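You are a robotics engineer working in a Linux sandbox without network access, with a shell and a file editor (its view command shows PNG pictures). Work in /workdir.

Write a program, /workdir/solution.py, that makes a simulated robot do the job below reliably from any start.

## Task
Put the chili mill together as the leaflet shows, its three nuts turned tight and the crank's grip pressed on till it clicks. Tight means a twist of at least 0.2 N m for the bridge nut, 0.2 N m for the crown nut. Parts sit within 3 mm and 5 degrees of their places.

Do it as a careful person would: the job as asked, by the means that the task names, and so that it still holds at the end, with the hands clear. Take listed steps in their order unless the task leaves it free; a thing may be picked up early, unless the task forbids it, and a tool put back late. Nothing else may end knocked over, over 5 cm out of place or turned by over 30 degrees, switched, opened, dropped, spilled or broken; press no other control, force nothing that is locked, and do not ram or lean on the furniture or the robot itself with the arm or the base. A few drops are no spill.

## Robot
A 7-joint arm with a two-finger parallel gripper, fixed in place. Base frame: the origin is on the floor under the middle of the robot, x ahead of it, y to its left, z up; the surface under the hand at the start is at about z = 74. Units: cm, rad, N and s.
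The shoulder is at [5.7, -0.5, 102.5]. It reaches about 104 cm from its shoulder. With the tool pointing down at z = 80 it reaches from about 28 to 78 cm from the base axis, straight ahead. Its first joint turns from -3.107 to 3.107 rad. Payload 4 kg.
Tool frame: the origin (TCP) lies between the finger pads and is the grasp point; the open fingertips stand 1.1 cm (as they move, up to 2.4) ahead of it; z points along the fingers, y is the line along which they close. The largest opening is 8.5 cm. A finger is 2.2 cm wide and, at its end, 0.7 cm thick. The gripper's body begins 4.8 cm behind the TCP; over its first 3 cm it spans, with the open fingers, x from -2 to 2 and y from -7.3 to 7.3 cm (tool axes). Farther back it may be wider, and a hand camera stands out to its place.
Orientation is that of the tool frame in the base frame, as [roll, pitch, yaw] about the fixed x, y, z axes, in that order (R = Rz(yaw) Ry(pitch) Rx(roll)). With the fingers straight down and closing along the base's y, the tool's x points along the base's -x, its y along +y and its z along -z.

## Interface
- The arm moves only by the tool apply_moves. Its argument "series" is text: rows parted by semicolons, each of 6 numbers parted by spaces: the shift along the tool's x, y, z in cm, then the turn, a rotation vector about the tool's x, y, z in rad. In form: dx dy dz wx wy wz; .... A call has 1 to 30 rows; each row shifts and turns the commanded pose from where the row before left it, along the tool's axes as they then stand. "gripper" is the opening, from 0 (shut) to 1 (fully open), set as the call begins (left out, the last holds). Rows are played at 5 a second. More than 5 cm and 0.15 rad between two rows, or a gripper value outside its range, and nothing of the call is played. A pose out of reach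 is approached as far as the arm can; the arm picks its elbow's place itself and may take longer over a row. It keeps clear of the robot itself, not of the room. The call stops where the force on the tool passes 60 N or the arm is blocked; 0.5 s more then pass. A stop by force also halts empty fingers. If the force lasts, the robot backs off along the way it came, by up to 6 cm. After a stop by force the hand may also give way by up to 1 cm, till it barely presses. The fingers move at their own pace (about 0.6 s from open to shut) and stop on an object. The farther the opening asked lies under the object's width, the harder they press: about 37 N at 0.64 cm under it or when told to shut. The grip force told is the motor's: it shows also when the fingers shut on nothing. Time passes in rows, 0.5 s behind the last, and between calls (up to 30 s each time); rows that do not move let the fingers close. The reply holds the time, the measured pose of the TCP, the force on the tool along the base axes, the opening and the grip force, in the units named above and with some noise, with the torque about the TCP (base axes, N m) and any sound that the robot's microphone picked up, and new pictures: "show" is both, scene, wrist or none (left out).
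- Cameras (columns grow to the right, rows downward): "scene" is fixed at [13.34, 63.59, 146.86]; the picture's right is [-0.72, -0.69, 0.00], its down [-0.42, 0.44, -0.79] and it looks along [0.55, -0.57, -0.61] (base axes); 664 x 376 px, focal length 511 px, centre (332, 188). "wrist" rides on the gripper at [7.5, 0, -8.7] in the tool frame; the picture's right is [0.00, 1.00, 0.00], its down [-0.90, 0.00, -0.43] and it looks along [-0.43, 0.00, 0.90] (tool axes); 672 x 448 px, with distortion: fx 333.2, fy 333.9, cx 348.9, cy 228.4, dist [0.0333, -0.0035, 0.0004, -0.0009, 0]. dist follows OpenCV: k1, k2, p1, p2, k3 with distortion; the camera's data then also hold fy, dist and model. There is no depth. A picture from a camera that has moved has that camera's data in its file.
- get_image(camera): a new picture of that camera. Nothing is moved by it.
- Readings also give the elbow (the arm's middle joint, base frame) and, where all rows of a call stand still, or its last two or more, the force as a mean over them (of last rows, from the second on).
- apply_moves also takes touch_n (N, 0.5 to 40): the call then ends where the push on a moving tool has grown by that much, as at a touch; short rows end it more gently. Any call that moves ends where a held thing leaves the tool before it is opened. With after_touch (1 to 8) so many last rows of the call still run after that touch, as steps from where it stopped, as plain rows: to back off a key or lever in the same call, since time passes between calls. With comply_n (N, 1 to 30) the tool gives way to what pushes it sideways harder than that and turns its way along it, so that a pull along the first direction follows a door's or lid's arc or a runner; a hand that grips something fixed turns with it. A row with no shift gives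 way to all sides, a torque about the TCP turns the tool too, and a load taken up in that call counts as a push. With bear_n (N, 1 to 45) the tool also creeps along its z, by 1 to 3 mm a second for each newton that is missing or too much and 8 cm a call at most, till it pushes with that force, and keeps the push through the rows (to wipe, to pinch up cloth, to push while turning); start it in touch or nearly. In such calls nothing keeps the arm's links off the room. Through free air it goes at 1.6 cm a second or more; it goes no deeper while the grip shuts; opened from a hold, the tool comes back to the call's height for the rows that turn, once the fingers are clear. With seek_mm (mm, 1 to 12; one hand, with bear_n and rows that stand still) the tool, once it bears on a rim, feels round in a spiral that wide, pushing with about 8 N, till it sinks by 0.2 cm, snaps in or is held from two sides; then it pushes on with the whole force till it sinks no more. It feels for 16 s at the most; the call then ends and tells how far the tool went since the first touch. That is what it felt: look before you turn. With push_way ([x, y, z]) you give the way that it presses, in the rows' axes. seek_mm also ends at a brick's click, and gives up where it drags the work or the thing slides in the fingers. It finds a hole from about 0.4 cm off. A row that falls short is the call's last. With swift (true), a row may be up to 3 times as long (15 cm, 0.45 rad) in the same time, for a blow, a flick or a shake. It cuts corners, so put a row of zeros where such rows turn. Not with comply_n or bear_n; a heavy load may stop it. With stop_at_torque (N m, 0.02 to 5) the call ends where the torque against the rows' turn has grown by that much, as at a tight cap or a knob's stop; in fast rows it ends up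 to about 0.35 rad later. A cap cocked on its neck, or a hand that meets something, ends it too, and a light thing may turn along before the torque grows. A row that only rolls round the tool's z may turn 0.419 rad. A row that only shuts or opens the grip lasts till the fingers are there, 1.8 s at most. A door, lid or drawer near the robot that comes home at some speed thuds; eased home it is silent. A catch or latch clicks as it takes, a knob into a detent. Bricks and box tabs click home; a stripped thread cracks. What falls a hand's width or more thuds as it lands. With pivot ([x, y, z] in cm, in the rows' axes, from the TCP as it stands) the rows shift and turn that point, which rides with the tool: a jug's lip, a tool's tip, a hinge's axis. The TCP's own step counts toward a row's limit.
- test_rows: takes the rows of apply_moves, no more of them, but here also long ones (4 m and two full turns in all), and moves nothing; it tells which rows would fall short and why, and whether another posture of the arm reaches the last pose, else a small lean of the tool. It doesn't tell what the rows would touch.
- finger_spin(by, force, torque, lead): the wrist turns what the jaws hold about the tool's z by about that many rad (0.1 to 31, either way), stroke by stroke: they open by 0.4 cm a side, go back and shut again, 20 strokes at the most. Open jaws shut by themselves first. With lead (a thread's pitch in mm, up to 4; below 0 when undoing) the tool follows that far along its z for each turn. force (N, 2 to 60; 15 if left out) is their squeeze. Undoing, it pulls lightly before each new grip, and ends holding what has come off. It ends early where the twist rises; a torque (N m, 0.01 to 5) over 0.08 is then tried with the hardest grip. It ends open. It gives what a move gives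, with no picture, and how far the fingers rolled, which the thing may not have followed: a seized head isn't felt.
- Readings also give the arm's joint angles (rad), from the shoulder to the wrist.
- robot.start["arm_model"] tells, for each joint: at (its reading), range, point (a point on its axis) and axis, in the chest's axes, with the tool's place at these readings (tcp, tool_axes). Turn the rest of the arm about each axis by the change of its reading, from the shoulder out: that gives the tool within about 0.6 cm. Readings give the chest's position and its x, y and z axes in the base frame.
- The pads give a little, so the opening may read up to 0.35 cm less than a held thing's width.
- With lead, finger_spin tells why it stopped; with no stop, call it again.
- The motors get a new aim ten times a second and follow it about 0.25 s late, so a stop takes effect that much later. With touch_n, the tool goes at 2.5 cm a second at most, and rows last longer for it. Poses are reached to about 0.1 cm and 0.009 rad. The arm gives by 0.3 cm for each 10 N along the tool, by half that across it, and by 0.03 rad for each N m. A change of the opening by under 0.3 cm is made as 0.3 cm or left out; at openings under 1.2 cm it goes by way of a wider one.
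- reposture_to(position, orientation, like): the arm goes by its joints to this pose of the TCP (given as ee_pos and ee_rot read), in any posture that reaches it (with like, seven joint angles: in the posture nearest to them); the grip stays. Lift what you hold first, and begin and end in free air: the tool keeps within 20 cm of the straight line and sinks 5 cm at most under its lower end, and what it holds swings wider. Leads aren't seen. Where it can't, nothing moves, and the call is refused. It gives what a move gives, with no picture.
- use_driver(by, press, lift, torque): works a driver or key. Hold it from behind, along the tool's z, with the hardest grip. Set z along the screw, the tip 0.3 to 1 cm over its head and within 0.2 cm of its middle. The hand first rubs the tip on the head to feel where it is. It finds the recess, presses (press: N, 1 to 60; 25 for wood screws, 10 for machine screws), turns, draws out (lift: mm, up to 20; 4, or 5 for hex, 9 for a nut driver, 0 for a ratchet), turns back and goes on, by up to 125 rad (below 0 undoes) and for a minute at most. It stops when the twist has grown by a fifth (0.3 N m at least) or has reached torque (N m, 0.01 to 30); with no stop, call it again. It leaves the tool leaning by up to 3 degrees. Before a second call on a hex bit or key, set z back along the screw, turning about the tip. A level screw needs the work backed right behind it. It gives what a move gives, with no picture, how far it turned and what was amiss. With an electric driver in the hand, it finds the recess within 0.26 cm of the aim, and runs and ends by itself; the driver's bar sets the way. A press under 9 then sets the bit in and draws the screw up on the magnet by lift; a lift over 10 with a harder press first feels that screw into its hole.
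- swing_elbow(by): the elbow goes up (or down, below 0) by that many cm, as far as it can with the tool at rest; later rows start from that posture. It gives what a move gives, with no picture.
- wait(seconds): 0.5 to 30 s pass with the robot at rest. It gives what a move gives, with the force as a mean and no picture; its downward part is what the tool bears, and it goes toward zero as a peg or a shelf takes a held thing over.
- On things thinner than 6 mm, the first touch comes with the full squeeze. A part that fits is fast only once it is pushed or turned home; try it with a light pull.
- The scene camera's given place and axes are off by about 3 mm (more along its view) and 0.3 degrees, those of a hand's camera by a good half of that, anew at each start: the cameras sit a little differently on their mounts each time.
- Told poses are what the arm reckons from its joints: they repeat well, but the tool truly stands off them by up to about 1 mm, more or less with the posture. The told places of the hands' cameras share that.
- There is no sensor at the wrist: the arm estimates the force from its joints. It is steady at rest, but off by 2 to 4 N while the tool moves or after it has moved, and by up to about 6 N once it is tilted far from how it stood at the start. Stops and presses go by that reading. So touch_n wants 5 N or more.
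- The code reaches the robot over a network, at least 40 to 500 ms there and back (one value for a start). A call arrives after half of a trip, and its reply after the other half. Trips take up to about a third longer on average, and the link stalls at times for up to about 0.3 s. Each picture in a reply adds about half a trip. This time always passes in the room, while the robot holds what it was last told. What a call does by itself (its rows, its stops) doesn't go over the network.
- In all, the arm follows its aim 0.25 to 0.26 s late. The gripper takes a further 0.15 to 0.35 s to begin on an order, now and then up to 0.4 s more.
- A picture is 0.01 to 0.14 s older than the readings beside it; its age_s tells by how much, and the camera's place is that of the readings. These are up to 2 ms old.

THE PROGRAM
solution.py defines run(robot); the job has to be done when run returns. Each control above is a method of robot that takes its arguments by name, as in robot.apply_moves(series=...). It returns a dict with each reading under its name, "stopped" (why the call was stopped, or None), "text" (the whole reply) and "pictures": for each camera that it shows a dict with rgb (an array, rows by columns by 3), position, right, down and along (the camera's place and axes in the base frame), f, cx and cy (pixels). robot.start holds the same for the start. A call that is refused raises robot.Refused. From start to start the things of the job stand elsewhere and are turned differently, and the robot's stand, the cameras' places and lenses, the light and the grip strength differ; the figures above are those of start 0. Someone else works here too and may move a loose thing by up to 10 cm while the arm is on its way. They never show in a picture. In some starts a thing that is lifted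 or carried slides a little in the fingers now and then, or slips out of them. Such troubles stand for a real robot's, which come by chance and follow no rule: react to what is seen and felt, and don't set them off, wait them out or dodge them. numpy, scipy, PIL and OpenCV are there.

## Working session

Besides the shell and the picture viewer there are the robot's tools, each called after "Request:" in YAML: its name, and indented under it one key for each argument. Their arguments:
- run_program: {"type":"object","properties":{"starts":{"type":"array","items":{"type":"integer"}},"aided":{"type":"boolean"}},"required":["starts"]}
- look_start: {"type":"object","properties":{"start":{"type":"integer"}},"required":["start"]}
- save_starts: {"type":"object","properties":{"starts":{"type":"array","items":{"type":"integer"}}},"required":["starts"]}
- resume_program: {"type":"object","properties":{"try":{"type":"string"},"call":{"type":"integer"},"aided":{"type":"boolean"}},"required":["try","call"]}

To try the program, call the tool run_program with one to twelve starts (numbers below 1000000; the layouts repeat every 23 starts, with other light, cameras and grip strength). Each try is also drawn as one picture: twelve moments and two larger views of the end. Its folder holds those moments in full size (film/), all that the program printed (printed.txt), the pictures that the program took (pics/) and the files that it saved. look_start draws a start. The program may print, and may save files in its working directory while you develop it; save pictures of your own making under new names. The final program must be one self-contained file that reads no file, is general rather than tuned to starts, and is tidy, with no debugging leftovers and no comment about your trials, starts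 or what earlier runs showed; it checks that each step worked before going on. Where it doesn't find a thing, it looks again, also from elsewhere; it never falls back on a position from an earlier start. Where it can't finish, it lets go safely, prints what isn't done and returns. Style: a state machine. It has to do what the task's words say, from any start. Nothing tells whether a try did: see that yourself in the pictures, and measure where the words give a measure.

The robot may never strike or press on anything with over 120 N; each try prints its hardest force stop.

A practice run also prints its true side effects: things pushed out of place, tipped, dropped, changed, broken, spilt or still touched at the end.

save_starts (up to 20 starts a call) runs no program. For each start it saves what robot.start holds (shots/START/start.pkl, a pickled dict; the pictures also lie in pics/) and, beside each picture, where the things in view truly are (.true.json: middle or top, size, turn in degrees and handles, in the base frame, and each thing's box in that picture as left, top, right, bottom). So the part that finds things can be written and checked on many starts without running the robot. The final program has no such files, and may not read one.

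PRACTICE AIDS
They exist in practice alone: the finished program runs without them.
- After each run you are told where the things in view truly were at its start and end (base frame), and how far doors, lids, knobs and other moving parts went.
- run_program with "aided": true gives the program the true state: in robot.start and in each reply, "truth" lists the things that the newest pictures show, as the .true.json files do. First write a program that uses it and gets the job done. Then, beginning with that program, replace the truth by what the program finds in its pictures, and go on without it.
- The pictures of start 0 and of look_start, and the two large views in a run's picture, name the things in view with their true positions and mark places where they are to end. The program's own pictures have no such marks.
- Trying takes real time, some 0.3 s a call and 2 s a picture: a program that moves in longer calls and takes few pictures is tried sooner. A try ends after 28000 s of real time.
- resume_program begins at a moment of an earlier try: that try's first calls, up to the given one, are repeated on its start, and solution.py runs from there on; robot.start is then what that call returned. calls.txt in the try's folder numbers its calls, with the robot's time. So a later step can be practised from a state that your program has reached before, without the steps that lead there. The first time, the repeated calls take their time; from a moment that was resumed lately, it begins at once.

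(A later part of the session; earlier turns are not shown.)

```bash
cd /workdir; cat src/i_plan.py src/j_eyes.py
```

```text
# ---------------------------------------------------------------- ways to hold the parts, and where they belong

class Hold:
    """A place for the pads on a part: the stretch they may touch (x and z ranges about the anchor), and its width."""

    def __init__(self, anchor, width, x, z, yaw=0.0, cost=0.0, firm=True, roll=0.0):
        self.frame = Pose(anchor, about_z(yaw) @ turn([roll, 0, 0]) @ HAND_DOWN)
        self.width, self.cost, self.firm = width, cost, firm
        self.stretch = self.frame([(a, 0, -b) for a in np.linspace(*x, 7) for b in np.linspace(*z, 25)])


def round_hold(radius, low, high, *anchors):
    return [Hold((0, 0, z), 2 * radius, (0, 0), (low - z, high - z), cost=0.2 * k) for k, z in enumerate(anchors)]


HOLDS = {
    'till': [Hold((0, y, 2.2), 5.44, (-1.2, 1.2), (-2.0, 0.8), np.pi / 2, cost) for y, cost in ((-2.2, 0), (-0.4, 0.5))]
    + [Hold((0, 2.2, 2.2), 5.44, (-1.2, 1.2), (-2.0, 0.8), np.pi / 2, 1.0, firm=False)],
    'cone': round_hold(0.95, 2.0, 3.2, 2.7),
    'ring': round_hold(2.6, 0, 2.0, 1.5, 1.0),
    'sleeve': round_hold(0.79, 0, 3.5, 2.5),
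    'hopper': [Hold((0, 4.44, 5.3), 0.48, (0, 0), (-0.7, 0.5), roll=0.035)],
    'bridge': [Hold((x, 0, 0.4), 2.2, (-1.1, 1.1), (-0.4, 0.4), cost=0.3 * abs(x)) for x in (0, -2.2, 2.2)],
    'nut': round_hold(1.33, 0.4, 1.5, 1.1),
    'washer': round_hold(1.09, 0, 0.5, 0.25),
    'collar': round_hold(1.87, 0, 1.0, 0.5),
    'crank': [Hold((0, 0, 1.0), 2.12, (0, 0), (-1.0, 0.6), yaw, abs(yaw)) for yaw in (0, -0.25, 0.25)]
    + [Hold((x, 0, 1.3), 1.36, (-1.1, 1.1), (-0.27, 0.3), cost=0.2 * x, firm=False) for x in (2.7, 4.0, 5.6)]
    + [Hold((CRANK_THROW, 0, 2.9), 0.66, (0, 0), (-1.2, 0.7), yaw, 1.6, firm=False) for yaw in np.arange(6) * np.pi / 6],
    'crown': round_hold(1.29, 0.27, 1.5, 1.1),
    'grip': round_hold(1.39, 0.25, 3.4, 2.4, 1.9),
    'case': [Hold((0, 0, SEAT_TOP + 2.0), 0.8, (0, 0), (-2, 2), yaw) for yaw in np.arange(12) * np.pi / 12],
}


class Grasp:
    """The tool's pose in a part's frame."""

    def __init__(self, hold, pose, pitch, cost):
        self.hold, self.pose, self.pitch, self.cost = hold, pose, pitch, cost


@functools.lru_cache(None)
def grasps(kind):
    """All grasps of a part in which only the pads touch it, the best first."""
    found = []
    pitches = np.radians([0] + [s * a for a in (8, 16, 24, 32, 40, 48, 56, 70, 90, 110, 125, 135, 145) for s in (1, -1)])
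    for hold, pitch, flip in itertools.product(HOLDS[kind], pitches, (0, np.pi)):
        if flip and kind in ROUND and kind != 'hopper':
            continue
        tip, (pads, rest) = tip_reach(hold.width), hand_points(hold.width + 0.15)
        for depth in (1.2, 0.9, 0.7, 0.5, 0.35, 0.15, 0.0, -0.15):
            pose = hold.frame @ Pose(R=about_z(flip) @ turn([0, pitch, 0])) @ Pose(UP * (depth - tip))
            stretch = pose.local(hold.stretch)
            covered = hold.stretch[(np.abs(stretch[:, 0]) < 1.1) & (stretch[:, 2] < tip), 2]
            span = np.ptp(covered) if len(covered) else 0
            if span < 0.38 or depth < 0.3 and abs(pitch) > 1.1:
                continue
            if SHAPES[kind].distance(pose(pads)).min() > -0.05 and SHAPES[kind].distance(pose(rest)).min() > 0.25:
                cost = hold.cost + 0.9 * abs(pitch) + 1.2 * max(0, 1.1 - span) + 0.4 * abs(depth - 0.7)
                found.append(Grasp(hold, pose, pitch, cost))
    return sorted(found, key=lambda grasp: grasp.cost)


class Seat:
    """Where a part goes: the poses it may have there, the way in and its length, and how early the hand may let go."""

    def __init__(self, poses, entry=0.0, way=-UP, early=0.0, threaded=False):
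        self.poses, self.entry, self.way, self.early, self.threaded = poses, entry, np.array(way, float), early, threaded

    def at(self, frame):
        return Seat([frame @ pose for pose in self.poses], self.entry, frame.R @ self.way, self.early, self.threaded)


def turned(point, count=24, yaw=0.0):
    return [Pose(point, about_z(yaw + 2 * np.pi * k / count)) for k in range(count)]


def on_spindle(height, count=24, yaw=0.0, **options):
    return Seat(turned(UP * height, count, yaw), SPINDLE_TOP - height, **options)


SEATS = {
    'till': Seat([Pose((0, CASE_FRONT + 4.6, APRON_TOP + 0.15))], 9.3, way=(0, 1, 0), early=6.0),
    'cone': on_spindle(CASE_TOP, early=2.0),
    'ring': on_spindle(CASE_TOP, early=2.5),
    'sleeve': on_spindle(9.8, early=1.0),
    'hopper': on_spindle(SEAT_TOP, early=1.1),
    'bridge': on_spindle(POST_TOP, 2),
    'first nut': Seat(turned((-POST_X, 0, 14.2)), STUD_TOP - 14.2, threaded=True),
    'second nut': Seat(turned((POST_X, 0, 14.2)), STUD_TOP - 14.2, threaded=True),
    'washer': on_spindle(14.2, early=0.3),
    'collar': on_spindle(14.7),
    'crank': on_spindle(15.7, 1, CRANK_ANGLE),
    'crown': on_spindle(17.3, threaded=True),
    'grip': Seat(turned((CRANK_THROW, 0, PIN_FOOT)), PIN_TOP - PIN_FOOT, early=0.5),
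}
HOVER = 2.6
BACK_OFF = 3.5
LET_GO = 0.8


class Pick:
    """A grasp with the tool pose and the opening to take it with."""

    def __init__(self, grasp, tool, opening, cost):
        self.grasp, self.tool, self.opening, self.cost = grasp, tool, opening, cost


class Put:
    """The pose of a part in its seat, how far before it the hand lets go, and how far before it the way begins."""

    def __init__(self, pose, early, start, cost):
        self.pose, self.early, self.start, self.cost = pose, early, start, cost


class Planner:
    """Chooses grasps and tool poses that the arm can reach and that keep the hand off everything else."""

    def __init__(self, room):
        self.room, self.arm = room, room.arm

    def effort(self, *poses):
        if poses[0].axis[2] > -0.35:
            return np.inf
        return max(self.arm.strain(pose) for pose in poses) + 0.6 * angle_between(poses[0].axis, -UP) ** 2

    def alike(self, name):
        """The poses that a loose part may be taken to have, each with the skew the fingers would turn it by."""
        kind, pose = kind_of(name), self.room.bodies[name].pose
        middle = Pose(SHAPES[kind].middle)
        if kind in ROUND:
            level = cross(UP, pose.axis if abs(pose.axis[2]) < 0.995 else pose.t - self.arm.shoulder)
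            y = unit(level - pose.axis * (level @ pose.axis))
            pose = Pose(pose.t, np.c_[cross(y, pose.axis), y, pose.axis])
        poses = [pose]
        if kind in EITHER_WAY_UP:
            poses = [p for p in (pose, pose @ middle @ Pose(R=HAND_DOWN) @ middle.inverse()) if p.axis[2] > -0.5]
        if kind in ROUND:
            return [(p @ Pose(R=about_z(angle)), np.eye(3)) for p in poses for angle in np.radians(np.arange(0, 360, 15))]
        skews = [np.zeros(3)] + [s * np.array(v) for s in (1, -1) for v in ((0, 0, 0.15), (0, 0, 0.3), (0.1, 0, 0))]
        return [(p, turn(skew)) for p in poses for skew in (skews if kind != 'case' else skews[:1])]

    def pick(self, name, grasp, limit=np.inf, ignore=()):
        """The best way to take the part with that grasp, if there is one that costs less than the limit."""
        options, hold, best = [], grasp.hold, None
        for pose, skew in self.alike(name):
            tool = pose @ Pose(hold.frame.t, skew) @ Pose(-hold.frame.t) @ grasp.pose
            options.append((self.effort(tool, tool.shifted(-BACK_OFF * tool.axis), tool.shifted(3 * UP))
                            + 8 * norm(turn_vector(skew)) + 1.5 * abs(tool.R[2, 1]), tool))
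        skip = (name, *ignore)
        for cost, tool in sorted(options, key=lambda option: option[0]):
            if cost >= limit:
                break
            if self.room.hand_gap(tool, hold.width, skip, cap=0.1) < 0.09:
                continue
            for spare, extra in ((2.0, 0), (1.0, 0.5)):
                if cost + extra >= limit:
                    break
                opening = min(FULL_OPENING, hold.width + spare)
                gaps = [self.room.hand_gap(tool.shifted(shift), opening, skip, cap=0.8)
                        for shift in (0 * UP, 0.6 * UP, -1.8 * tool.axis, -BACK_OFF * tool.axis)]
                total = cost + extra + 2 * (0.7 - min(0.7, *gaps[1:]))
                if min(gaps) > 0.09 and total < limit:
                    best, limit = Pick(grasp, tool, opening, total), total - 0.05
        return best

    def put(self, name, held, width, seat, limit=np.inf, ignore=(), margin=0.12):
        """The best way to bring a part to its seat; held is the tool's pose in the part's frame."""
        options, best = [], None
        skip, opening, surface = (name, *ignore), width + LET_GO, SHAPES[kind_of(name)].surface()
        for pose in seat.poses:
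            tool = pose @ held
            for hover, extra in ((HOVER, 0), (1.2, 0.4)) if seat.way[2] < -0.5 else ((0.5, 0),):
                start = tool.shifted(-seat.way * (seat.entry + hover))
                cost = self.effort(tool.shifted(-seat.way * seat.early), start, start.shifted(0.3 * UP)) + extra
                if np.isfinite(cost):
                    options.append((cost, pose, seat.entry + hover))
                    break
        for cost, pose, start in sorted(options, key=lambda option: option[0]):
            if cost >= limit:
                break
            if self.room.gap(surface, pose.shifted(-seat.way * start), (*skip, 'case', 'board'), 0.4) < 0.3:
                continue
            tool = pose @ held

            def gap(before, rise=0.0):
                there = tool.shifted(-seat.way * before + UP * rise)
                least = self.room.hand_gap(there, opening, skip, cap=0.6)
                return least if least < margin else self.room.hand_gap(there, width, skip, cap=least)

            price = 0.7 if seat.way[2] < -0.5 else 0.05
            stops = [e for e in np.linspace(0, seat.early, 1 + int(3.5 * min(seat.early, 3))) if cost + price * e < limit]
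            if gap(stops[-1]) < margin:
                continue
            early = next(e for e in stops if gap(e) >= margin)
            least = min([gap(early, 0.5)] + [gap(e, 0.3) for e in np.linspace(start, early, int(start / 1.5) + 1, False)])
            cost += price * early + 2 * (0.5 - min(0.5, least))
            if least > margin and cost < limit:
                best, limit = Put(pose, early, start, cost), cost - 0.05
        return best

    def transfer(self, name, seats, allowed, ignore=()):
        """The best pick after which the part can be put in one of the seats, and that seat; or None."""
        best, limit = None, 9.0
        for grasp in filter(allowed, grasps(kind_of(name))):
            if grasp.cost + 0.15 >= limit:
                break
            pick = self.pick(name, grasp, limit - grasp.cost, ignore)
            for seat in seats if pick else ():
                put = self.put(name, grasp.pose, grasp.hold.width, seat, limit - grasp.cost - pick.cost, ignore)
                if put:
                    best, limit = (pick, seat), grasp.cost + pick.cost + put.cost
        return best

    def mounting(self, name, ignore=()):
        seat = self.room.seat_of(name)
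        return self.transfer(name, [seat], lambda g: g.hold.firm and abs(g.pitch) < (0.01 if seat.threaded else 1.6), ignore)

    def free_spots(self, name):
        """A few places on the board or before it, in easy reach, with room round them for a thing and the hand."""
        board, shape = self.room.bodies['board'].pose, SHAPES[kind_of(name)]
        radius = float(np.hypot(*(shape.corners - shape.middle)[:, :2].T).max())
        room = BOARD.half[:2] - radius - 1.5
        rows = [(y, BOARD_THICKNESS) for y in np.linspace(-room[1], room[1], 13)] + [(room[1] - 2 * BOARD.half[1] - 1, 0)]
        points = board([(x, y, z) for x in np.linspace(-room[0], room[0], 25) for y, z in rows])
        clear = np.min([solid.distance(board.local(points + UP)) + 2 for solid in BOARD.solids[1:]]
                       + [body.shape.distance(body.pose.local(points + UP * height))
                          for body in self.room.others(name, 'board') for height in (0.5, 3, 7)], axis=0) - radius
        stretch = np.abs(np.linalg.norm((points - self.arm.shoulder) * LEVEL, axis=1) - 52)
        merit = np.minimum(clear, 8) - 0.35 * np.maximum(stretch - 5, 0) + 2 * (points[:, 2] - self.room.table)
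        if 'till' in self.room.loose and 'case' in self.room.bodies:
            merit -= np.maximum(0, 7 + radius - np.linalg.norm(points - self.room.bodies['case'].pose((0, -15, 0)), axis=1))
        spots = []
        for k in np.argsort(-merit):
            if clear[k] > 2.3 and len(spots) < 3 and all(norm(points[k] - spot) > 7 for spot in spots):
                spots.append(points[k])
        return spots

    def resting_places(self, name, rotation):
        """Seats on free spots for a part that stands with that rotation, in any heading."""
        shape = SHAPES[kind_of(name)]
        foot = rotation @ shape.middle * LEVEL + UP * (shape.corners @ rotation[2]).min()
        return [Seat([pose @ Pose(-foot, rotation) for pose in turned(spot, 16)], early=0.3) for spot in self.free_spots(name)]

    def shifting(self, name, ignore=()):
        """How to set a part down upright on a free spot or, where that is too far a turn, on its side."""
        plan = self.transfer(name, self.resting_places(name, np.eye(3)), lambda g: abs(g.pitch) < 1.6, ignore)
        if plan is None and kind_of(name) in ROUND:
            seats = [seat for side in (1, -1) for seat in self.resting_places(name, turn([0, side * np.pi / 2, 0]))]
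            plan = self.transfer(name, seats, lambda g: abs(g.pitch) > 1.5, ignore)
        return plan

    def in_the_way(self, name, plan):
        """The loose things without which plan(name) would find a way, the nearest first."""
        bodies, seat = self.room.bodies, self.room.seat_of(name)
        places = bodies[name].middle, seat.poses[0].t - seat.way * (seat.entry + 4)
        near = sorted((other for other in self.room.loose if other != name and other in bodies),
                      key=lambda other: min(norm(bodies[other].middle - p) for p in places) - bodies[other].shape.reach)
        if not plan(name, near):
            return []
        return next((ignore for ignore in [[other] for other in near[:4]] if plan(name, ignore)), near)

    def reaches_nuts(self, case, spare=0.0):
        """Whether the plumb tool gets over all three nuts of a case that stands there."""
        points = case([(-POST_X, 0, 20.3), (POST_X, 0, 20.3), (0, 0, 23.0)])
        tools = [Pose(point, about_z(self.arm.bearing(point)) @ HAND_DOWN) for point in points]
        return all(np.isfinite(self.arm.strain(tool.shifted(side * spare * tool.R[:, 0]))) for tool in tools for side in (1, -1))

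    def nearer_place(self):
        """The closest place on the board where the whole case is in reach, and the loose things that stand there."""
        case, board = self.room.bodies['case'].pose, self.room.bodies['board'].pose
        outline = CASE.solids[0].corners * LEVEL
        ground = Box((-8.2, 8.2), (-11.9, 6.9), (0.5, 6)).surface(1.0)
        lane = Box((-3, 3), (-17, -12), (1.6, 12)).surface(1.0)
        best = (np.inf, None, None)
        for x, y, angle in itertools.product(np.arange(-18, 19, 1.5), np.arange(-18, 19, 1.5), (0, 0.22, -0.22, 0.45, -0.45)):
            pose = Pose((case.t[0] + x, case.t[1] + y, board.t[2] + BOARD_THICKNESS - 0.08), about_z(case.yaw + angle))
            cost = np.hypot(x, y) + 4 * abs(angle)
            if cost >= best[0] or (np.abs(board.local(pose(outline)))[:, :2] > BOARD.half[:2]).any():
                continue
            if self.reaches_nuts(pose, 2.0) and self.room.gap(np.r_[ground, lane], pose, ('case', *PARTS)) > 0.25:
                swept = np.concatenate([pose(ground) + share * (case.t - pose.t) for share in (0, 0.5)])
                there = [name for name, body in self.room.bodies.items()
                         if name in PARTS and body.shape.least_distance(body.pose.local(swept), 1) < 0.9]
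                best = min(best, (cost + 3 * len(there), pose, there), key=lambda b: b[0])
        if best[1] is None:
            raise Trouble('there is no place for the case in reach')
        return best[1:]

    def poke(self, name, point, way, run_up):
        """The pose in which the shut fingers touch the point of a thing, after a free run-up along the way."""
        upright, heading = way[2] < -0.5, np.arctan2(way[1], way[0])
        outward = unit((point - self.arm.shoulder) * LEVEL)
        pads, best = hand_points(0.0)[0], (np.inf, None)
        for lean, pose in itertools.product((0, 0.15, 0.3, 0.5, 0.7), turned(point, 12 if upright else 4, heading)):
            tool = Pose(point, turn(lean * cross(outward, UP)) @ pose.R @ HAND_DOWN)
            tip = pads[pads[:, 2] > tip_reach(0) - 1.0] @ tool.R.T
            front = tip[tip @ way > (tip @ way).max() - 0.1].mean(0)
            tool = tool.shifted(-front)
            cost = self.effort(tool, tool.shifted(-run_up * way + 3 * UP)) + 2 * lean + 0.5 * abs(tool.R[:, 1] @ way)
            if cost < best[0]:
                gap = min(self.room.hand_gap(tool.shifted(-way * d), 0.0, (name,), cap=0.6) for d in np.linspace(0, run_up, 5))
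                best = min(best, (cost + 2 * (0.6 - gap) if gap > 0.1 else np.inf, tool), key=lambda b: b[0])
        if best[1] is None:
            raise Trouble(f'the fingers cannot get at the {name}')
        return best[1]


# ---------------------------------------------------------------- looking

class Eyes:
    """Takes the hand camera to where it sees what is asked, and keeps the room up to date."""

    def __init__(self, room):
        self.room, self.arm, self.finder = room, room.arm, Finder(room)
        self.calibrated = False

    def seek_board(self):
        """Finds the board roughly, turning the arm from side to side if it is not in view."""
        views = [self.arm.look_from_above(), self.arm.look()]
        for bearing in (0.0, -0.9, 0.9, None):
            board = find_board(views, self.room.table)
            if board is not None:
                self.room.place('board', board)
                return
            if bearing is not None:
                self.arm.straighten(self.room.perch(bearing))
                views.append(self.arm.look())
        raise Trouble('the board is not in sight')

    def overlook(self, spots):
        """Pictures from high above some spots, given along the board's axes."""
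        views = []
        for x, y in spots:
            target = self.room.bodies['board'].pose((x, y, 0))
            pose = viewpoint(target, 38, self.arm.bearing(target), np.radians(88 if y > 0 else 80))
            try:
                self.room.travel(self.room.within_reach(pose), FULL_OPENING)
            except Trouble:
                continue
            views.append(self.arm.look())
        if not views:
            raise Trouble('the arm cannot get over the board')
        return views

    def calibrate(self, views):
        self.arm.correction = camera_correction(views)
        for view in views:
            view.camera = view.told @ self.arm.correction
        board = Body(BOARD, find_board(views, self.room.table) or self.room.bodies['board'].pose)
        pose = fit_edges([board], views, [1, 1, 0.02, 0, 0, 0.05], reaches=(12, 8, 4, 2))[0]
        self.room.place('board', pose)
        self.calibrated = True

    def survey(self, names):
        """Looks over the whole work place for the named things."""
        if not self.calibrated:
            self.seek_board()
            self.arm.straighten(self.room.perch(self.arm.bearing(self.room.bodies['board'].middle)))
        views = self.overlook([(-22, -14), (0, -14), (22, -14), (22, 6), (0, 6), (-22, 6)])
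        if not self.calibrated:
            self.calibrate(views)
        views.append(self.arm.look_from_above())
        for name in self.room.loose:
            if name in self.room.bodies and any(self.has_left(name, view) for view in views[:-1]):
                del self.room.bodies[name]
        missing = [name for name in names if not self.finder.search(name, views) and name not in self.room.bodies]
        if missing:
            views += self.overlook([(-36, 12), (-38, -10), (-12, -27), (12, -27), (38, -10), (36, 12), (10, 14), (-10, 14)])
            for name in missing:
                self.finder.search(name, views)

    def vantage(self, name, body, distance, taken, wish=None):
        """Moves to where the camera sees the body well, from another side than in the views taken."""
        self.room.unwind()
        corners = body.pose(body.shape.corners[::len(body.shape.corners) // 12 + 1] * 0.8 + 0.2 * body.shape.middle)
        blockers = [b for b in self.room.others(name, 'board') if norm(b.middle - body.middle) < b.shape.reach + distance]
        options = []
        for azimuth, elevation, further in itertools.product(np.radians(np.arange(0, 360, 20)), (0.8, 1.0, 1.2), (0, 6)):
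            pose = viewpoint(body.middle, distance + further, azimuth, elevation, row=0.08)
            eye = pose(CAMERA_MOUNT.t)
            sight = unit(eye - body.middle)
            cost = (self.arm.strain(pose) + 0.15 * further + 0.5 * angle_between(pose.axis, -UP) + 0.4 * elevation
                    + 0.3 * abs(self.arm.lean_and_yaw(pose)[1] - self.arm.lean_and_yaw(self.arm.pose)[1])
                    + sum(4 * max(0, 0.9 - angle_between(sight, view.eye - body.middle)) for view in taken)
                    + (wish(sight) if wish else 0))
            if np.isfinite(cost):
                hidden = np.any([b.hides(corners, eye) for b in blockers] + [np.zeros(len(corners))], axis=0)
                options.append((cost + 5 * hidden.mean(), pose))
        for _, pose in sorted(options, key=lambda option: option[0])[:40]:
            if self.room.hand_gap(pose, FULL_OPENING) > 1.8:
                path = self.room.route(self.arm.pose, pose, FULL_OPENING)
                if path:
                    self.room.drive(path, FULL_OPENING)
                    return self.arm.look()
        raise Trouble(f'there is no place to see the {name} from')

    def inspect(self, name):
        """Measures a loose thing from close by."""
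        views = []
        for _ in range(5):
            body = self.room.bodies[name]
            lying = kind_of(name) in ROUND and abs(body.pose.axis[2]) < 0.7 and len(views) != 1
            views.append(self.vantage(name, body, 14.5 + 0.9 * body.shape.reach, views,
                                      (lambda sight: 3 - 4 * abs(sight @ body.pose.axis)) if lying else None))
            if self.has_left(name, views[-1]):
                views = views[-1:]
                if not (self.finder.search(name, views, 0.8) or self.finder.search(name, [self.arm.look_from_above()])):
                    raise Trouble(f'the {name} is not where it was')
                continue
            pose, merit = self.finder.estimate(name, views, body.middle)
            if pose is not None:
                self.room.place(name, pose)
                if len(views) > 1 and merit > 1.2 - 0.15 * (len(views) - 1):
                    self.notice_changes(views[-1], name)
                    return
        raise Trouble(f'the {name} could not be made out')

    def has_left(self, name, view):
        """Whether the view shows the place of a thing, but not the thing."""
        kind = kind_of(name)
        shown, bare = likeness(kind, self.room.bodies[name].pose, [view], self.room.others(name),
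                               set(BACKDROP) - set(labels_of(kind)))
        return shown > 0.35 and bare > 0.55

    def notice_changes(self, view, *skip):
        """Enters loose things that the view shows at new places. Returns whether there were any."""
        changed = False
        for name in self.room.loose:
            if name in skip or name not in self.room.bodies:
                continue
            kind, body = kind_of(name), self.room.bodies[name]
            known = [b for other, b in self.room.bodies.items() if kind_of(other) == kind]
            strays = [p for p in view.patches(labels_of(kind))
                      if p.area > 150 and all(miss(view, p, b.middle) > 0.6 * b.shape.reach + 0.8 for b in known)]
            shown, agreed = likeness(kind, body.pose, [view], self.room.others(name))
            if strays and (agreed < 0.3 or shown < 0.1) and (kind != 'nut' or shown > 0.35):
                changed |= self.finder.search(name, [view], 1.1 if view.tool else 0.75)
        return changed

    def confirm(self, name):
        """With a last picture just before the grasp: the part's pose, or None if things have been moved."""
        view, body = self.arm.look(), self.room.bodies[name]
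        blockers = self.room.others(name, 'leaflet')
        if self.notice_changes(view, name):
            return None
        shown, agreed = likeness(kind_of(name), body.pose, [view], blockers)
        if shown < 0.2:
            return body.pose
        pose, share = fit_edges([body], [view], [0.3, 0.3, 0.01, 0, 0, 0.02], blockers, (10, 6, 3, 2))
        return pose if share > 0.2 and likeness(kind_of(name), pose, [view], blockers)[1] > 0.4 else None

    def in_hand(self, load, view, before=None):
        """How a part sits in the fingers, as a body in the tool frame, and the share of edges that bear that out.

        before is that share at the last look, if there was one since the grasp.
        """
        side, pads = view.tool.R[:, 1], view.tool(UP * (tip_reach(view.opening) - 0.7))
        along = unit(cross(side, UP))
        axes, sway = np.c_[along, side, cross(along, side)], 0.004 * load.shape.reach

        def fit(ahead, up, pitch, play, reaches):
            start = Pose(pads + axes @ (ahead, 0, up), turn(pitch * side)) @ Pose(-pads) @ view.tool @ load.pose
            pose, share = fit_edges([Body(load.shape, start)], [view], play, (), reaches, axes, pads)
            body = Body(load.shape, view.tool.inverse() @ pose)
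            change = body.pose.step_from(load.pose)
            return share - 0.05 * norm(body.middle - load.middle) - 0.2 * norm(change[3:]), share, body

        def best(fits):
            return max(fits, key=lambda f: f[0])

        firm = best(fit(ahead, 0, 0, [0.12, 0.03, 0.02, sway, sway, sway], (6, 4, 2.5, 2)) for ahead in (0, 0.3, -0.3))
        if firm[1] < (0.33 if before is None else before - 0.1) or norm(firm[2].middle - load.middle) > 0.15:
            slid = best(fit(ahead, up, pitch, [0.25, 0.03, 0.25, sway, 0.1, 2 * sway], (8, 5, 3, 2, 2))
                        for ahead, up, pitch in itertools.product((0, 0.4, -0.4), (0, -0.4, -0.9), (0, 0.2, -0.2)))
            firm = slid if slid[0] > firm[0] + 0.03 else firm
        return firm[2], firm[1]

    def mill_again(self, view, load=None):
        """Corrects the place of the case, and of the parts on it, by one more picture. Returns whether it is there."""
        names = ['case'] + [name for name in self.room.mounted if name in ('hopper', 'bridge')]
        blockers = self.room.others('leaflet', 'board', *names) + ([Body(load.shape, view.tool @ load.pose)] if load else [])
        pose, share = fit_edges([self.room.bodies[name] for name in names], [view], [0.15, 0.15, 0.005, 0, 0, 0.01],
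                                blockers, (8, 5, 3, 2))
        if share > 0.17:
            self.room.place_mill(pose)
        return share > 0.17

    def locate_mill(self):
        """Measures the case from two sides; the parts on it go along."""
        before, views = self.room.bodies['case'], []
        while self.room.mounted and len(views) < 2:
            views.append(self.vantage('case', before, 14.5 + 0.9 * before.shape.reach, views))
            if not self.mill_again(views[-1]) or norm(self.room.bodies['case'].middle - before.middle) > 0.3:
                break
        else:
            if views:
                return
        before = self.room.bodies['case'].pose
        try:
            self.inspect('case')
        finally:
            pose = self.room.bodies['case'].pose
            self.room.place('case', before)
            self.room.place_mill(pose)

    def crank_angle(self, view):
        """Measures how the crank stands on the spindle: its angle past the leaflet's, counter-clockwise."""
        self.mill_again(view)
        home, blockers = self.room.seat_of('crank').poses[0], self.room.others('crank', 'leaflet', 'board')

        def edges_at(pose):
            return [(view, *seen_edges(view, Body(SHAPES['crank'], pose), blockers))]

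        fits = [pull_to_edges(edges_at, home @ Pose(R=about_z(angle)), [0.03, 0.03, 0.05, 0.01, 0.02, 0.1], (6, 3, 2), home.R)
                for angle in np.radians([0, -3, 3, -6, 6, -10, 10, -15, 15, -22, 22])]
        pose = max(fits, key=lambda f: f[1] + likeness('crank', f[0], [view], blockers)[1])[0]
        self.room.place('crank', pose)
        return wrap(pose.yaw - home.yaw)

    def off_seat(self, name, view):
        """Measures a part that has been put in its seat: how far it stands out, in cm; None if it is not seen there."""
        seat, blockers = self.room.seat_of(name), self.room.others(name, 'leaflet', 'board')
        body = self.room.bodies[name]
        home = min(seat.poses, key=lambda pose: norm(pose.step_from(body.pose)[3:]))
        play = [0.06 + 0.3 * abs(w) for w in seat.way] + [0.02, 0.02, 0.02]
        fits = []
        for before in (0, 0.4, 0.9, 1.5, 2.3):
            pose, share = fit_edges([Body(body.shape, home.shifted(-seat.way * before))], [view], play, blockers, (5, 3, 2))
            fits.append((share + 0.5 * likeness(kind_of(name), pose, [view], blockers)[1] + 0.05 * (before == 0), pose))
        merit, pose = max(fits, key=lambda f: f[0])
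        if merit < 0.3:
            return None
        self.room.place(name, pose)
        return float((home.t - pose.t) @ seat.way)
```

```bash
cd /workdir; cat src/b_models.py src/h_sight.py; cat l0.log l1.log
```

```text
# ---------------------------------------------------------------- what things look like (cm)

LABELS = ('other', 'board', 'leaflet', 'plate', 'wood', 'seat', 'rods', 'till', 'knob', 'cone', 'ring', 'sleeve',
          'hopper', 'bridge', 'nut', 'washer', 'collar', 'crank', 'crown', 'grip', 'bore')
BACKDROP = ('other', 'board', 'plate', 'wood', 'hopper', 'bridge')

POST_X, POST_TOP, STUD_TOP, SPINDLE_TOP = 5.7, 13.4, 15.7, 18.3
CASE_FEET, APRON_TOP, CASE_TOP, CASE_FRONT, SEAT_TOP = 0.35, 1.6, 6.6, -5.15, 7.3
CRANK_THROW, CRANK_ANGLE, PIN_FOOT, PIN_TOP = 8.0, np.radians(40), 1.6, 3.6
BOARD_THICKNESS = 1.2

BOARD = Shape(
    [Box((-30, 30), (-16, 16), (0, BOARD_THICKNESS), 'board'), rod(0.65, BOARD_THICKNESS, 2.0, 26, -4.5, 'board'),
     Box((21.6, 22.4), (2.7, 5.3), (BOARD_THICKNESS, 2.3), 'board')]
    + [Box((x - 0.3, x + 0.3), (9.9, 13.1), (BOARD_THICKNESS, 2.2), 'board') for x in (17, 24)]
    + [rod(0.27, BOARD_THICKNESS, 2.2, x, y, 'board') for x, y in ((15, 4), (-21.5, -8.5))])

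LEAFLET = Shape([Box((-21, 21), (-0.15, 0.15), (0, length), 'leaflet', Pose((0, foot, 0), turn([lean, 0, 0])))
                 for foot, length, lean in ((-9.55, 29.7, -0.468), (9.55, 27.1, 0.213))])

CASE = Shape(
    [Box((-7.74, 7.74), (-11.44, 6.44), (CASE_FEET, APRON_TOP), 'plate'),
     Box((-6.9, 6.9), (-5.28, 5.28), (5.05, CASE_TOP), 'wood'),
     Box((-6.8, -2.9), (CASE_FRONT, 5.15), (APRON_TOP, 5.05), 'wood'),
     Box((2.9, 6.8), (CASE_FRONT, 5.15), (APRON_TOP, 5.05), 'wood'),
     Box((-2.9, 2.9), (4.2, 5.15), (APRON_TOP, 5.05), 'wood'),
     tube(2.8, 3.29, CASE_TOP, SEAT_TOP, 'seat'),
     rod(0.4, CASE_TOP, SPINDLE_TOP, label='rods')]
    + [rod(0.65, CASE_TOP, POST_TOP, x, label='rods') for x in (-POST_X, POST_X)]
    + [rod(0.28, POST_TOP, STUD_TOP, x, label='rods') for x in (-POST_X, POST_X)])

SHAPES = {
    'board': BOARD, 'leaflet': LEAFLET, 'case': CASE,
    'till': Shape([Box((-2.72, -2.39), (-4.5, 4.5), (0, 3.1)), Box((2.39, 2.72), (-4.5, 4.5), (0, 3.1)),
                   Box((-2.72, 2.72), (-4.5, -4.17), (0, 3.1)), Box((-2.72, 2.72), (4.17, 4.5), (0, 3.1)),
                   Box((-2.39, 2.39), (-4.17, 4.17), (0, 0.38)),
                   Turned([(0, 0), (0.37, 0), (0.37, 0.8), (0.66, 0.8), (0.89, 1.05), (0.89, 1.9), (0.66, 2.13),
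                           (0, 2.13)], Pose((0, -4.5, 1.72), turn([np.pi / 2, 0, 0])), 'knob')]),
    'cone': Shape([Turned([(0.47, 0), (1.6, 0), (1.6, 0.3), (0.95, 2.0), (0.95, 3.2), (0.47, 3.2)])]),
    'ring': Shape([tube(1.72, 2.6, 0, 2.0)]),
    'sleeve': Shape([tube(0.45, 0.79, 0, 3.5)]),
    'hopper': Shape([Turned([(2.78, 0), (3.02, 0), (3.02, 1.6), (4.7, 4.52), (4.7, 5.8), (4.47, 5.8), (4.47, 4.6),
                             (2.78, 1.7)])]),
    'bridge': Shape([Box((-7, 7), (-1.1, 1.1), (0, 0.8))],
                    [(x, 0, z, r, up) for x, r in ((0, 0.45), (-POST_X, 0.36), (POST_X, 0.36))
                     for z, up in ((0.8, 1), (0, -1))]),
    'nut': Shape([Turned([(0.33, 0), (0.75, 0), (0.75, 0.4), (1.33, 0.4), (1.33, 1.5), (0.33, 1.5)])]),
    'washer': Shape([tube(0.47, 1.09, 0, 0.5)]),
    'collar': Shape([tube(0.48, 1.87, 0, 1.0)]),
    'crank': Shape([tube(0.45, 1.06, 0, PIN_FOOT), Box((0.8, 9.0), (-0.68, 0.68), (1.03, PIN_FOOT)),
                    rod(0.33, PIN_FOOT, PIN_TOP, CRANK_THROW)]),
    'crown': Shape([Turned([(0.42, 0), (1.05, 0), (1.29, 0.27), (1.29, 1.5), (1.08, 1.88), (0.7, 2.2), (0, 2.2),
                            (0, 1.5), (0.42, 1.5)])]),
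    'grip': Shape([Turned([(0.42, 0), (1.22, 0), (1.39, 0.25), (1.39, 3.4), (1.17, 3.83), (0.92, 3.97), (0, 3.97),
                           (0, 2.0), (0.42, 2.0)])]),
}
CASE_BLOCK = Shape(CASE.solids[:6])
ROUND = ('cone', 'ring', 'sleeve', 'hopper', 'nut', 'washer', 'collar', 'crown', 'grip')
EITHER_WAY_UP = ('ring', 'sleeve', 'washer', 'collar', 'bridge')
PARTS = ('till', 'cone', 'ring', 'sleeve', 'hopper', 'bridge', 'first nut', 'second nut', 'washer', 'collar', 'crank',
         'crown', 'grip')


def kind_of(name):
    return name.split()[-1]


def labels_of(kind):
    return {'till': ('till', 'knob'), 'case': ('plate', 'wood', 'seat')}.get(kind, (kind,))


# ---------------------------------------------------------------- finding things

def find_board(views, table):
    """The board's pose, from the rectangle that best covers the board's pixels; None if there is none."""
    cell = 1.5
    ticks = np.arange(-120, 120.1, cell)
    grid = np.stack([*np.meshgrid(ticks, ticks), np.full((len(ticks),) * 2, table + BOARD_THICKNESS)], -1)
    evidence, seen = 0.0, 0.0
    for view in views:
        u, v = np.moveaxis(np.clip(view.project(grid), 0, view.size - 2).astype(int) // 2, -1, 0)
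        shown = view.frames(grid) & (view.screened[v, u] == 0)
        evidence += shown * (view.chance(grid, ('board',)) - 0.6 * view.chance(grid, ('other',)))
        seen += shown
    evidence = evidence / np.maximum(seen, 1)
    around = grid[:47, :47] - grid[23, 23]
    best = (0.2, None)
    for yaw in np.radians(np.arange(0, 180, 3)):
        kernel = np.clip((BOARD.half - np.abs(around @ about_z(yaw)))[..., :2].min(-1) / cell + 0.5, 0, 1)
        scores = cv2.filter2D(evidence, -1, kernel / kernel.sum(), borderType=cv2.BORDER_CONSTANT)
        if scores.max() > best[0]:
            middle = grid.reshape(-1, 3)[scores.argmax()] - UP * BOARD_THICKNESS
            best = (scores.max(), Pose(middle, about_z(yaw + np.pi * (about_z(yaw)[:, 1] @ middle < 0))))
    return best[1]


class Finder:
    """Tells from pictures where things lie in the room."""

    def __init__(self, room):
        self.room = room

    def spots(self, kind, views, taken):
        """The likeliest places of a thing's middle, best first, leaving out what the taken bodies explain."""
        shape, board = SHAPES[kind], self.room.bodies['board'].pose
        height = self.room.table + 0.6 + {'case': 4.0, 'leaflet': 13.0}.get(kind, shape.half[2])
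        full = 2.0 * np.prod(np.sort(shape.half)[1:]) if kind != 'crank' else 8.0
        marks = [(view, patch) for view in views for patch in view.patches(labels_of(kind))
                 if not any(miss(view, patch, body.middle) < body.shape.reach * 0.8 for body in taken)]
        found = []
        for (view, patch), rise in itertools.product(marks, (0,) if kind in ('case', 'leaflet') else range(0, 18, 2)):
            spot = view.on_level(patch.ray, height + rise)
            near = (np.abs(board.local(spot)[:2]) < BOARD.half[:2] + (40 if kind == 'leaflet' else 28)).all()
            if self.room.over_case(spot) if rise else near:
                support = {}
                for other, seen in marks:
                    if miss(other, seen, spot) < 0.5 * shape.reach + 0.9:
                        area = seen.area * (other.camera.local(spot)[2] / other.focal[0]) ** 2
                        support[other] = max(support.get(other, 0), min(area / full, 1))
                absent = sum(v.frames(spot, 30) and v not in support for v in views)
                found.append((sum(support.values()) - 0.15 * absent - 0.3 * (rise > 0), spot))
        spots = []
        for score, spot in sorted(found, key=lambda f: -f[0]):
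            if score > 0.1 and all(norm(spot - other) > shape.reach + 0.6 for other in spots):
                spots.append(spot)
        return spots[:4]

    def outline_poses(self, kind, views, spot):
        """The few distinct poses that fit the thing's outlines best, with their costs."""
        shape, rotations = CASE_BLOCK if kind == 'case' else SHAPES[kind], attitudes(kind)
        tilts = np.arccos(np.clip(rotations[:, 2, 2], -1, 1))
        standing = {'case': (self.room.table + BOARD_THICKNESS + CASE_FEET, 0.1), 'leaflet': (self.room.table, 0.1)}
        raised = spot[2] - shape.half[2] > self.room.table + 2.5 and self.room.over_case(spot)
        floor, play = standing.get(kind, (spot[2] - shape.half[2], 1.5) if raised else (self.room.table + 0.9, 0.6))
        for slack in (0.9, 0.0):
            planes = [touching_planes(v, patches, spot) for v in views if (patches := patches_at(v, kind, spot, slack))]
            if not planes:
                return []
            planes = np.vstack(sorted(planes, key=lambda p: p[0, 4] * (1 + 4 * p[:, 5].mean()))[:5])
            planes[:, 4] += 0.03 * max(0, shape.reach - 7)
            origins, costs = fit_outline(shape, rotations, np.r_[planes, [[0, 0, -1, -floor, play, 0]]], spot)
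            costs = (costs + 0.7 * (tilts > 0.01) + 0.5 * (tilts > 0.7)) / (4 + (planes[:, 5] == 0).sum())
            spot = origins[costs.argmin()] + rotations[costs.argmin()] @ shape.middle
        poses, left = [], costs < costs.min() + 0.3
        while left.any() and len(poses) < 4:
            k = np.flatnonzero(left)[costs[left].argmin()]
            poses.append((Pose(origins[k], rotations[k]), costs[k]))
            alike = rotations[:, :, 2] @ rotations[k][:, 2] if kind in ROUND else (np.einsum('hij,ij->h', rotations, rotations[k]) - 1) / 2
            left &= alike < np.cos(0.3)
        if kind in ROUND and all(pose.axis[2] < 0.9999 for pose, _ in poses):
            poses.append((Pose(origins[0], rotations[0]), costs[0]))
        return poses

    def level(self, kind, pose):
        """The pose made exactly level, or exactly lying, if it is nearly so on the table or the board; else None."""
        shape = SHAPES[kind]
        tilt = angle_between(pose.axis, UP)
        quarter = round(tilt / (np.pi / 2))
        if abs(tilt - quarter * np.pi / 2) * 2 * shape.reach > 1.0 or (quarter == 1 and kind not in ROUND):
            return None
        rotation = swing(pose.axis, (UP, unit(pose.axis * LEVEL), -UP)[quarter]) @ pose.R
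        return Pose(pose(shape.middle) - rotation @ shape.middle, rotation)

    def refine(self, kind, pose, views, blockers, reaches=(6, 4, 2.5, 2)):
        shape = SHAPES[kind]
        if kind == 'leaflet':
            return pose, 0.5
        sway = 0.02 if kind == 'case' else 0.1
        pose, share = fit_edges([Body(shape, pose)], views, [0.3, 0.3, 0.2, sway, sway, 0.1], blockers, reaches)
        level = self.level(kind, pose)
        if level is not None:
            body = Body(shape, level)
            drop = body.lowest - self.room.floor_at(body.middle) - CASE_FEET * (kind == 'case')
            rests = abs(drop) < 0.35
            flat = rests and kind != 'crank' and np.ptp(self.room.floor_at(level(shape.corners))) == 0
            level, agreed = fit_edges([Body(shape, level.shifted(-UP * drop * rests))], views,
                                      [0.1, 0.1, 0.01 if rests else 0.1, 0, 0, 0.05], blockers, (4, 2.5, 2))
            if agreed > share - (0.25 if flat else 0.06):
                return level, max(agreed, share) + 0.04
        return pose, share

    def estimate(self, name, views, spot):
        """The pose of the thing near that spot and how sure that is, from 0 to about 1; (None, 0) if it is not there."""
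        kind, best = kind_of(name), (None, 0.0)
        blockers = [b for b in self.room.others(name, 'leaflet') if norm(b.middle - spot) < 25 or b.shape is BOARD]
        for pose, cost in self.outline_poses(kind, views, spot):
            middle = pose(SHAPES[kind].middle)
            near = [v for v in views if v.tool and v.frames(pose(SHAPES[kind].corners)).any()]
            near = sorted(near, key=lambda v: norm(v.eye - middle) + 30 * (not v.shows(middle[None])[0]))[:3]
            pose, share = self.refine(kind, pose, near, blockers) if near else (pose, 0.3)
            shown, agreed = likeness(kind, pose, views, blockers)
            merit = share + 0.8 * agreed + 0.25 * telltale(kind, pose, views) - 0.5 * cost
            if agreed > 0.45 and shown > 0.3 and merit > best[1]:
                best = (pose, merit)
        return best

    def search(self, name, views, least=0.45):
        """Looks for the thing anywhere in the views and enters it in the room. Returns whether it was found."""
        kind = kind_of(name)
        twins = [body for other, body in self.room.bodies.items() if kind_of(other) == kind and other != name]
        best = (None, least)
        for spot in self.spots(kind, views, twins):
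            pose, merit = self.estimate(name, views, spot)
            if merit > best[1] and all(norm(pose(twin.shape.middle) - twin.middle) > 1.2 for twin in twins):
                best = (pose, merit)
            if best[1] > 1.0:
                break
        if best[0] is not None:
            self.room.place(name, best[0])
        return best[0] is not None
017_start111 120 
017_start107 95 
017_start105 115 
017_start103 74 
017_start101 118 
016_start61 90 
016_start59 81 
016_start57 64 
016_start53 86 
016_start50 62 
015_start8 59 
015_start5 69 
015_start20 69 
015_start18 74 
015_start12 77 
015_start1 71 
017_start110 120 
017_start108 89 hoppert70s0.00
017_start106 117 
017_start104 105 tillt80s0.22
017_start102 66 
017_start100 118 
016_start62 59 
016_start60 90 
016_start58 72 
016_start54 111 
016_start51 74 
016_start49 61 
015_start6 60 
015_start3 69 
015_start2 68 
015_start15 75 
```

```bash
cd /workdir; export OPENBLAS_NUM_THREADS=1; while pgrep -f labels2.py >/dev/null; do sleep 5; done; tail -n 3 l0.log l1.log; ls train | wc -l; (nohup python train.py net3.npz 70000 0.0012 net2.npz > train3.log 2>&1 &); sleep 100; cat train3.log; free -m; cat tplan.py; cat _quick.py; cat devwrap.py
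```

```text
==> l0.log <==
015_start18 74 
015_start12 77 
015_start1 71 

==> l1.log <==
015_start15 75 
015_start10 67 
015_start0 59 
59
1311
500 45 0.3623 [89, 91, 83, 72, 76, 54, 32, 80, 42, 38, 53, 48, 87, 86, 52, 53, 64, 46, 77, 86, 48]
               total        used        free      shared  buff/cache   available
Mem:            3987         944         532          13        2772        3042
Swap:              0           0           0
from tsurvey import *
class FakeRobot:
    def __init__(s,n): s.start=pickle.load(open(f'shots/{n}/start.pkl','rb')); s.start.setdefault('text','')
def world(n):
    r=RUNS[n]; P=unpack(pickle.load(open(f'runs/{r}/poses.pkl','rb'))[0]); arm=Arm(FakeRobot(n)); room=Room(arm)
    for k,p in P.items(): room.bodies[{'nutA':'first nut','nutB':'second nut'}.get(k,k)]=Body(SHAPES[kind(k)],p)
    return room
if __name__=='__main__':
  for n in eval(sys.argv[1]):
    room=world(n); pl=Planner(room); out=[]; t0=time.time()
    while not pl.reaches_nuts(room.bodies['case'].pose):
        pose,there=pl.nearer_place(); print('case to',pose.t,np.degrees(pose.yaw),there,time.time()-t0)
        if there:
            room.place('moved case',pose); r=pl.shifting(there[0]); del room.bodies['moved case']; room.place(there[0],r[1].poses[0]); print(r[1].poses[0].t)
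        else:
            r=pl.transfer('case',[Seat([pose])],lambda g:0.8<abs(g.pitch)<1.3); print(r[0].grasp.pitch,r[0].tool.axis,r[0].tool.t,r[0].cost,time.time()-t0); room.place('case',pose)
    for name in PARTS:
        t=time.time(); res=pl.mounting(name)
        if res is None:
            sh=pl.shifting(name); out.append(f'**{name} NONE shift {sh and (round(np.degrees(sh[0].grasp.pitch)),sh[1].poses[0].t.round(),sh[1].poses[0].axis.round())}'+f' way {pl.in_the_way(name,pl.mounting)}')
        else:
            pick,seat=res; put=pl.put(name,pick.grasp.pose,pick.grasp.hold.width,seat); c=pick.cost+put.cost+pick.grasp.cost
            if len(sys.argv)>2 or c>2.5: out.append(f'{name} p{np.degrees(pick.grasp.pitch):.0f} c{pick.grasp.cost:.1f}+{pick.cost:.1f}+{put.cost:.1f} e{put.early:.1f}'+(f' t{time.time()-t:.0f}' if time.time()-t>3 else ''))
        room.place(name,room.seat_of(name).poses[0]); room.mounted.append(name)
    print(n,f'{time.time()-t0:.0f}s','; '.join(out),flush=True)
QUICK=True


# ================= DEV ONLY
import pickle as _pk, time as _tm, traceback as _tb
_LOG=open('log.txt','w'); _SHOTS=[]; _J={}
def log(*a):
    print(*a,file=_LOG,flush=True)
np.set_printoptions(precision=2,suppress=True,linewidth=200)
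_TN={'till':'spice till','cone':'cone burr','ring':'ring burr','sleeve':'spacer sleeve','hopper':'mill hopper','bridge':'mill bridge','nut':'bridge nut','washer':'thrust washer','collar':'setting collar','crank':'mill crank','crown':'crown nut','grip':'crank grip','case':'mill case'}
def _terr(name,pose):
    tr=_J.get('truth') or []; sh=SHAPES[kind_of(name)]; c=pose(sh.middle)
    ts=[t for t in tr if t['name']==_TN.get(kind_of(name))]
    if not ts: return ''
    t=min(ts,key=lambda t:norm(np.array(t['centre'])-c))
    return f"err {c-np.array(t['centre'])} tilt {np.degrees(angle_between(pose.axis,UP)):.0f}/{t['tilt']}"
_call=Arm.call
def _call2(self,control,**a):
    if control=='apply_moves': d=f"{a['series'].count(';')+1} rows "+' '.join(f'{k}={np.round(v,2)}' for k,v in a.items() if k!='series')
    else: d=control+' '+' '.join(f'{k}={np.round(v,2)}' for k,v in a.items())
    _J['n']=_J.get('n',0)+1
    try: r=_call(self,control,**a)
    except Trouble as e: log('   REFUSED',d,e); raise
    known=('time_s','ee_pos','ee_rot','ft_force','torque:','width','finger_force','joint angles','elbow','chest','joints allow','mean force')
    extra=' | '.join(l for l in r['text'].splitlines() if not l.startswith(known)).replace('the force on the tool changed by as much as was asked','TOUCH').replace('; the commanded pose is now the measured one','').split('; the commanded pose now')[0]
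    log(f"   #{_J['n']} t{r['time_s']:.0f} {d} -> {self.pose.t} F{np.array(r['ft_force']).round(1)} w{self.opening:.2f} {extra}")
    return r
Arm.call=_call2
class _Rob:
    def __init__(s,r): s._r=r
    def __getattr__(s,k): return getattr(s._r,k)
    def get_image(s,**a):
        rep=s._r.get_image(**a); _J['n']=_J.get('n',0)+1; _J['truth']=rep.get('truth'); j=_J['job']; p=dict(rep['pictures'][a['camera']]); p['rgb']=cv2.imencode('.png',p['rgb'])[1]
        pk=lambda q:(q.t,q.R)
        _SHOTS.append(dict(pic=p,tag=_J.get('state'),name=j.name,opening=j.arm.opening if a['camera']=='wrist' else None,truth=rep.get('truth'),q=j.arm.reply['joint angles'],corr=pk(j.arm.correction),
            bodies={k:pk(b.pose) for k,b in j.room.bodies.items()},load=pk(j.load.pose) if j.load else None,mounted=list(j.room.mounted),n=_J['n']))
        log(f"   #{_J['n']} picture {len(_SHOTS)-1} {a['camera']}"); return rep
def _trace(cls,name,fmt):
    f=getattr(cls,name,None)
    if f is None: return
    def g(self,*a,**k):
        t=_tm.process_time(); r=f(self,*a,**k); log(f'  {name}:',fmt(self,a,r),f'({_tm.process_time()-t:.1f}s)'); return r
    setattr(cls,name,g)
_trace(Finder,'estimate',lambda s,a,r:f"{a[0]} {len(a[1])} views "+(f"merit {r[1]:.2f} at {r[0](SHAPES[kind_of(a[0])].middle)} axis {r[0].axis} {_terr(a[0],r[0])}" if r[0] else 'none'))
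_trace(Eyes,'confirm',lambda s,a,r:f"{r.t-s.room.bodies[a[0]].pose.t} {_terr(a[0],r)}" if r else 'GONE')
_trace(Eyes,'in_hand',lambda s,a,r:_SHOTS[-1].update(prior=(a[0].pose.t,a[0].pose.R),held=(r[0].pose.t,r[0].pose.R)) or f"moved {r[0].middle-a[0].middle} turned {np.degrees(turn_vector(r[0].pose.R@a[0].pose.R.T))[1]:.1f} share {r[1]:.2f} {_terr(_J['job'].name,a[1].tool@r[0].pose)}" if r and r[0] else 'LOST')
_trace(Eyes,'mill_again',lambda s,a,r:f"share {r} case {s.room.bodies['case'].pose.t} {np.degrees(s.room.bodies['case'].pose.yaw):.2f}")
_trace(Planner,'transfer',lambda s,a,r:f"{a[0]} pitch {np.degrees(r[0].grasp.pitch):.0f} cost {r[0].grasp.cost:.1f}+{r[0].cost:.1f} open {r[0].opening:.1f}" if r else a[0]+' NONE')
_trace(Eyes,'off_seat',lambda s,a,r:f"{a[0]} {r if r is None else round(r,2)} {_terr(a[0],s.room.bodies[a[0]].pose)}")
_trace(Eyes,'crank_angle',lambda s,a,r:f"{np.degrees(r):.1f} true {[t['yaw'] for t in _J.get('truth') or [] if t['name'] in('mill crank','mill case')]}")
def _state(name):
    f=getattr(Job,name)
    def g(self,*a):
        _J['state']=name; log(f'== {name} {self.name}'+(f' left {self.left_to_go():.2f}' if self.load and self.put else ''))
        try: return f(self,*a)
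        except Trouble as e: log('!! TROUBLE',e); raise
    g.__name__=name; setattr(Job,name,g)
for _n in [n for n,f in vars(Job).items() if callable(f) and f.__code__.co_argcount==1 and not n.startswith('_') and n not in('run','left_to_go','holds_it','check_hold','nut_tool','feed','is_home','feel_in','empty_hand')]: _state(_n)
_choose=Job.choose
def _choose2(self):
    _J.setdefault('saved',{})[_J.get('n',0)]=dict(bodies={k:(b.pose.t,b.pose.R) for k,b in self.room.bodies.items()},mounted=list(self.room.mounted),corr=(self.arm.correction.t,self.arm.correction.R))
    _pk.dump(_J['saved'],open('saved.pkl','wb')); log('SAVED',_J.get('n',0)); return _choose(self)
Job.choose=_choose2
RESUME=None; QUICK=False
def print(*a,**k):
    import builtins; builtins.print(*a,**(k or dict(file=_LOG,flush=True)))
def run(robot):
    j=_J['job']=Job(_Rob(robot))
    if RESUME:
        n,st=_pk.loads(base64.b64decode(RESUME)); _J['n']=n; j.room.bodies={k:Body(SHAPES[kind_of(k)],Pose(*p)) for k,p in st['bodies'].items()}; j.room.mounted=st['mounted']; j.arm.correction=Pose(*st['corr']); j.eyes.calibrated=True
        first=j.survey
        def once(): del j.survey; return j.choose
        j.survey=once
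    if QUICK:
        spin=Job.spin
        def quick(self,torque):
            if self.name=='crown': return spin(self,torque)
            self.arm.call('finger_spin',by=5,force=15,torque=torque,lead=THREAD_PITCH)
        Job.spin=quick; off=Eyes.off_seat; Eyes.off_seat=lambda s,n,v: (lambda r: r if r is None or 'nut' not in n else r-0.6)(off(s,n,v))
    try: j.run()
    except Exception: log(_tb.format_exc()); print('CRASH')
    finally: _pk.dump(_SHOTS,open('shots.pkl','wb')); log('cpu',_tm.process_time())
```

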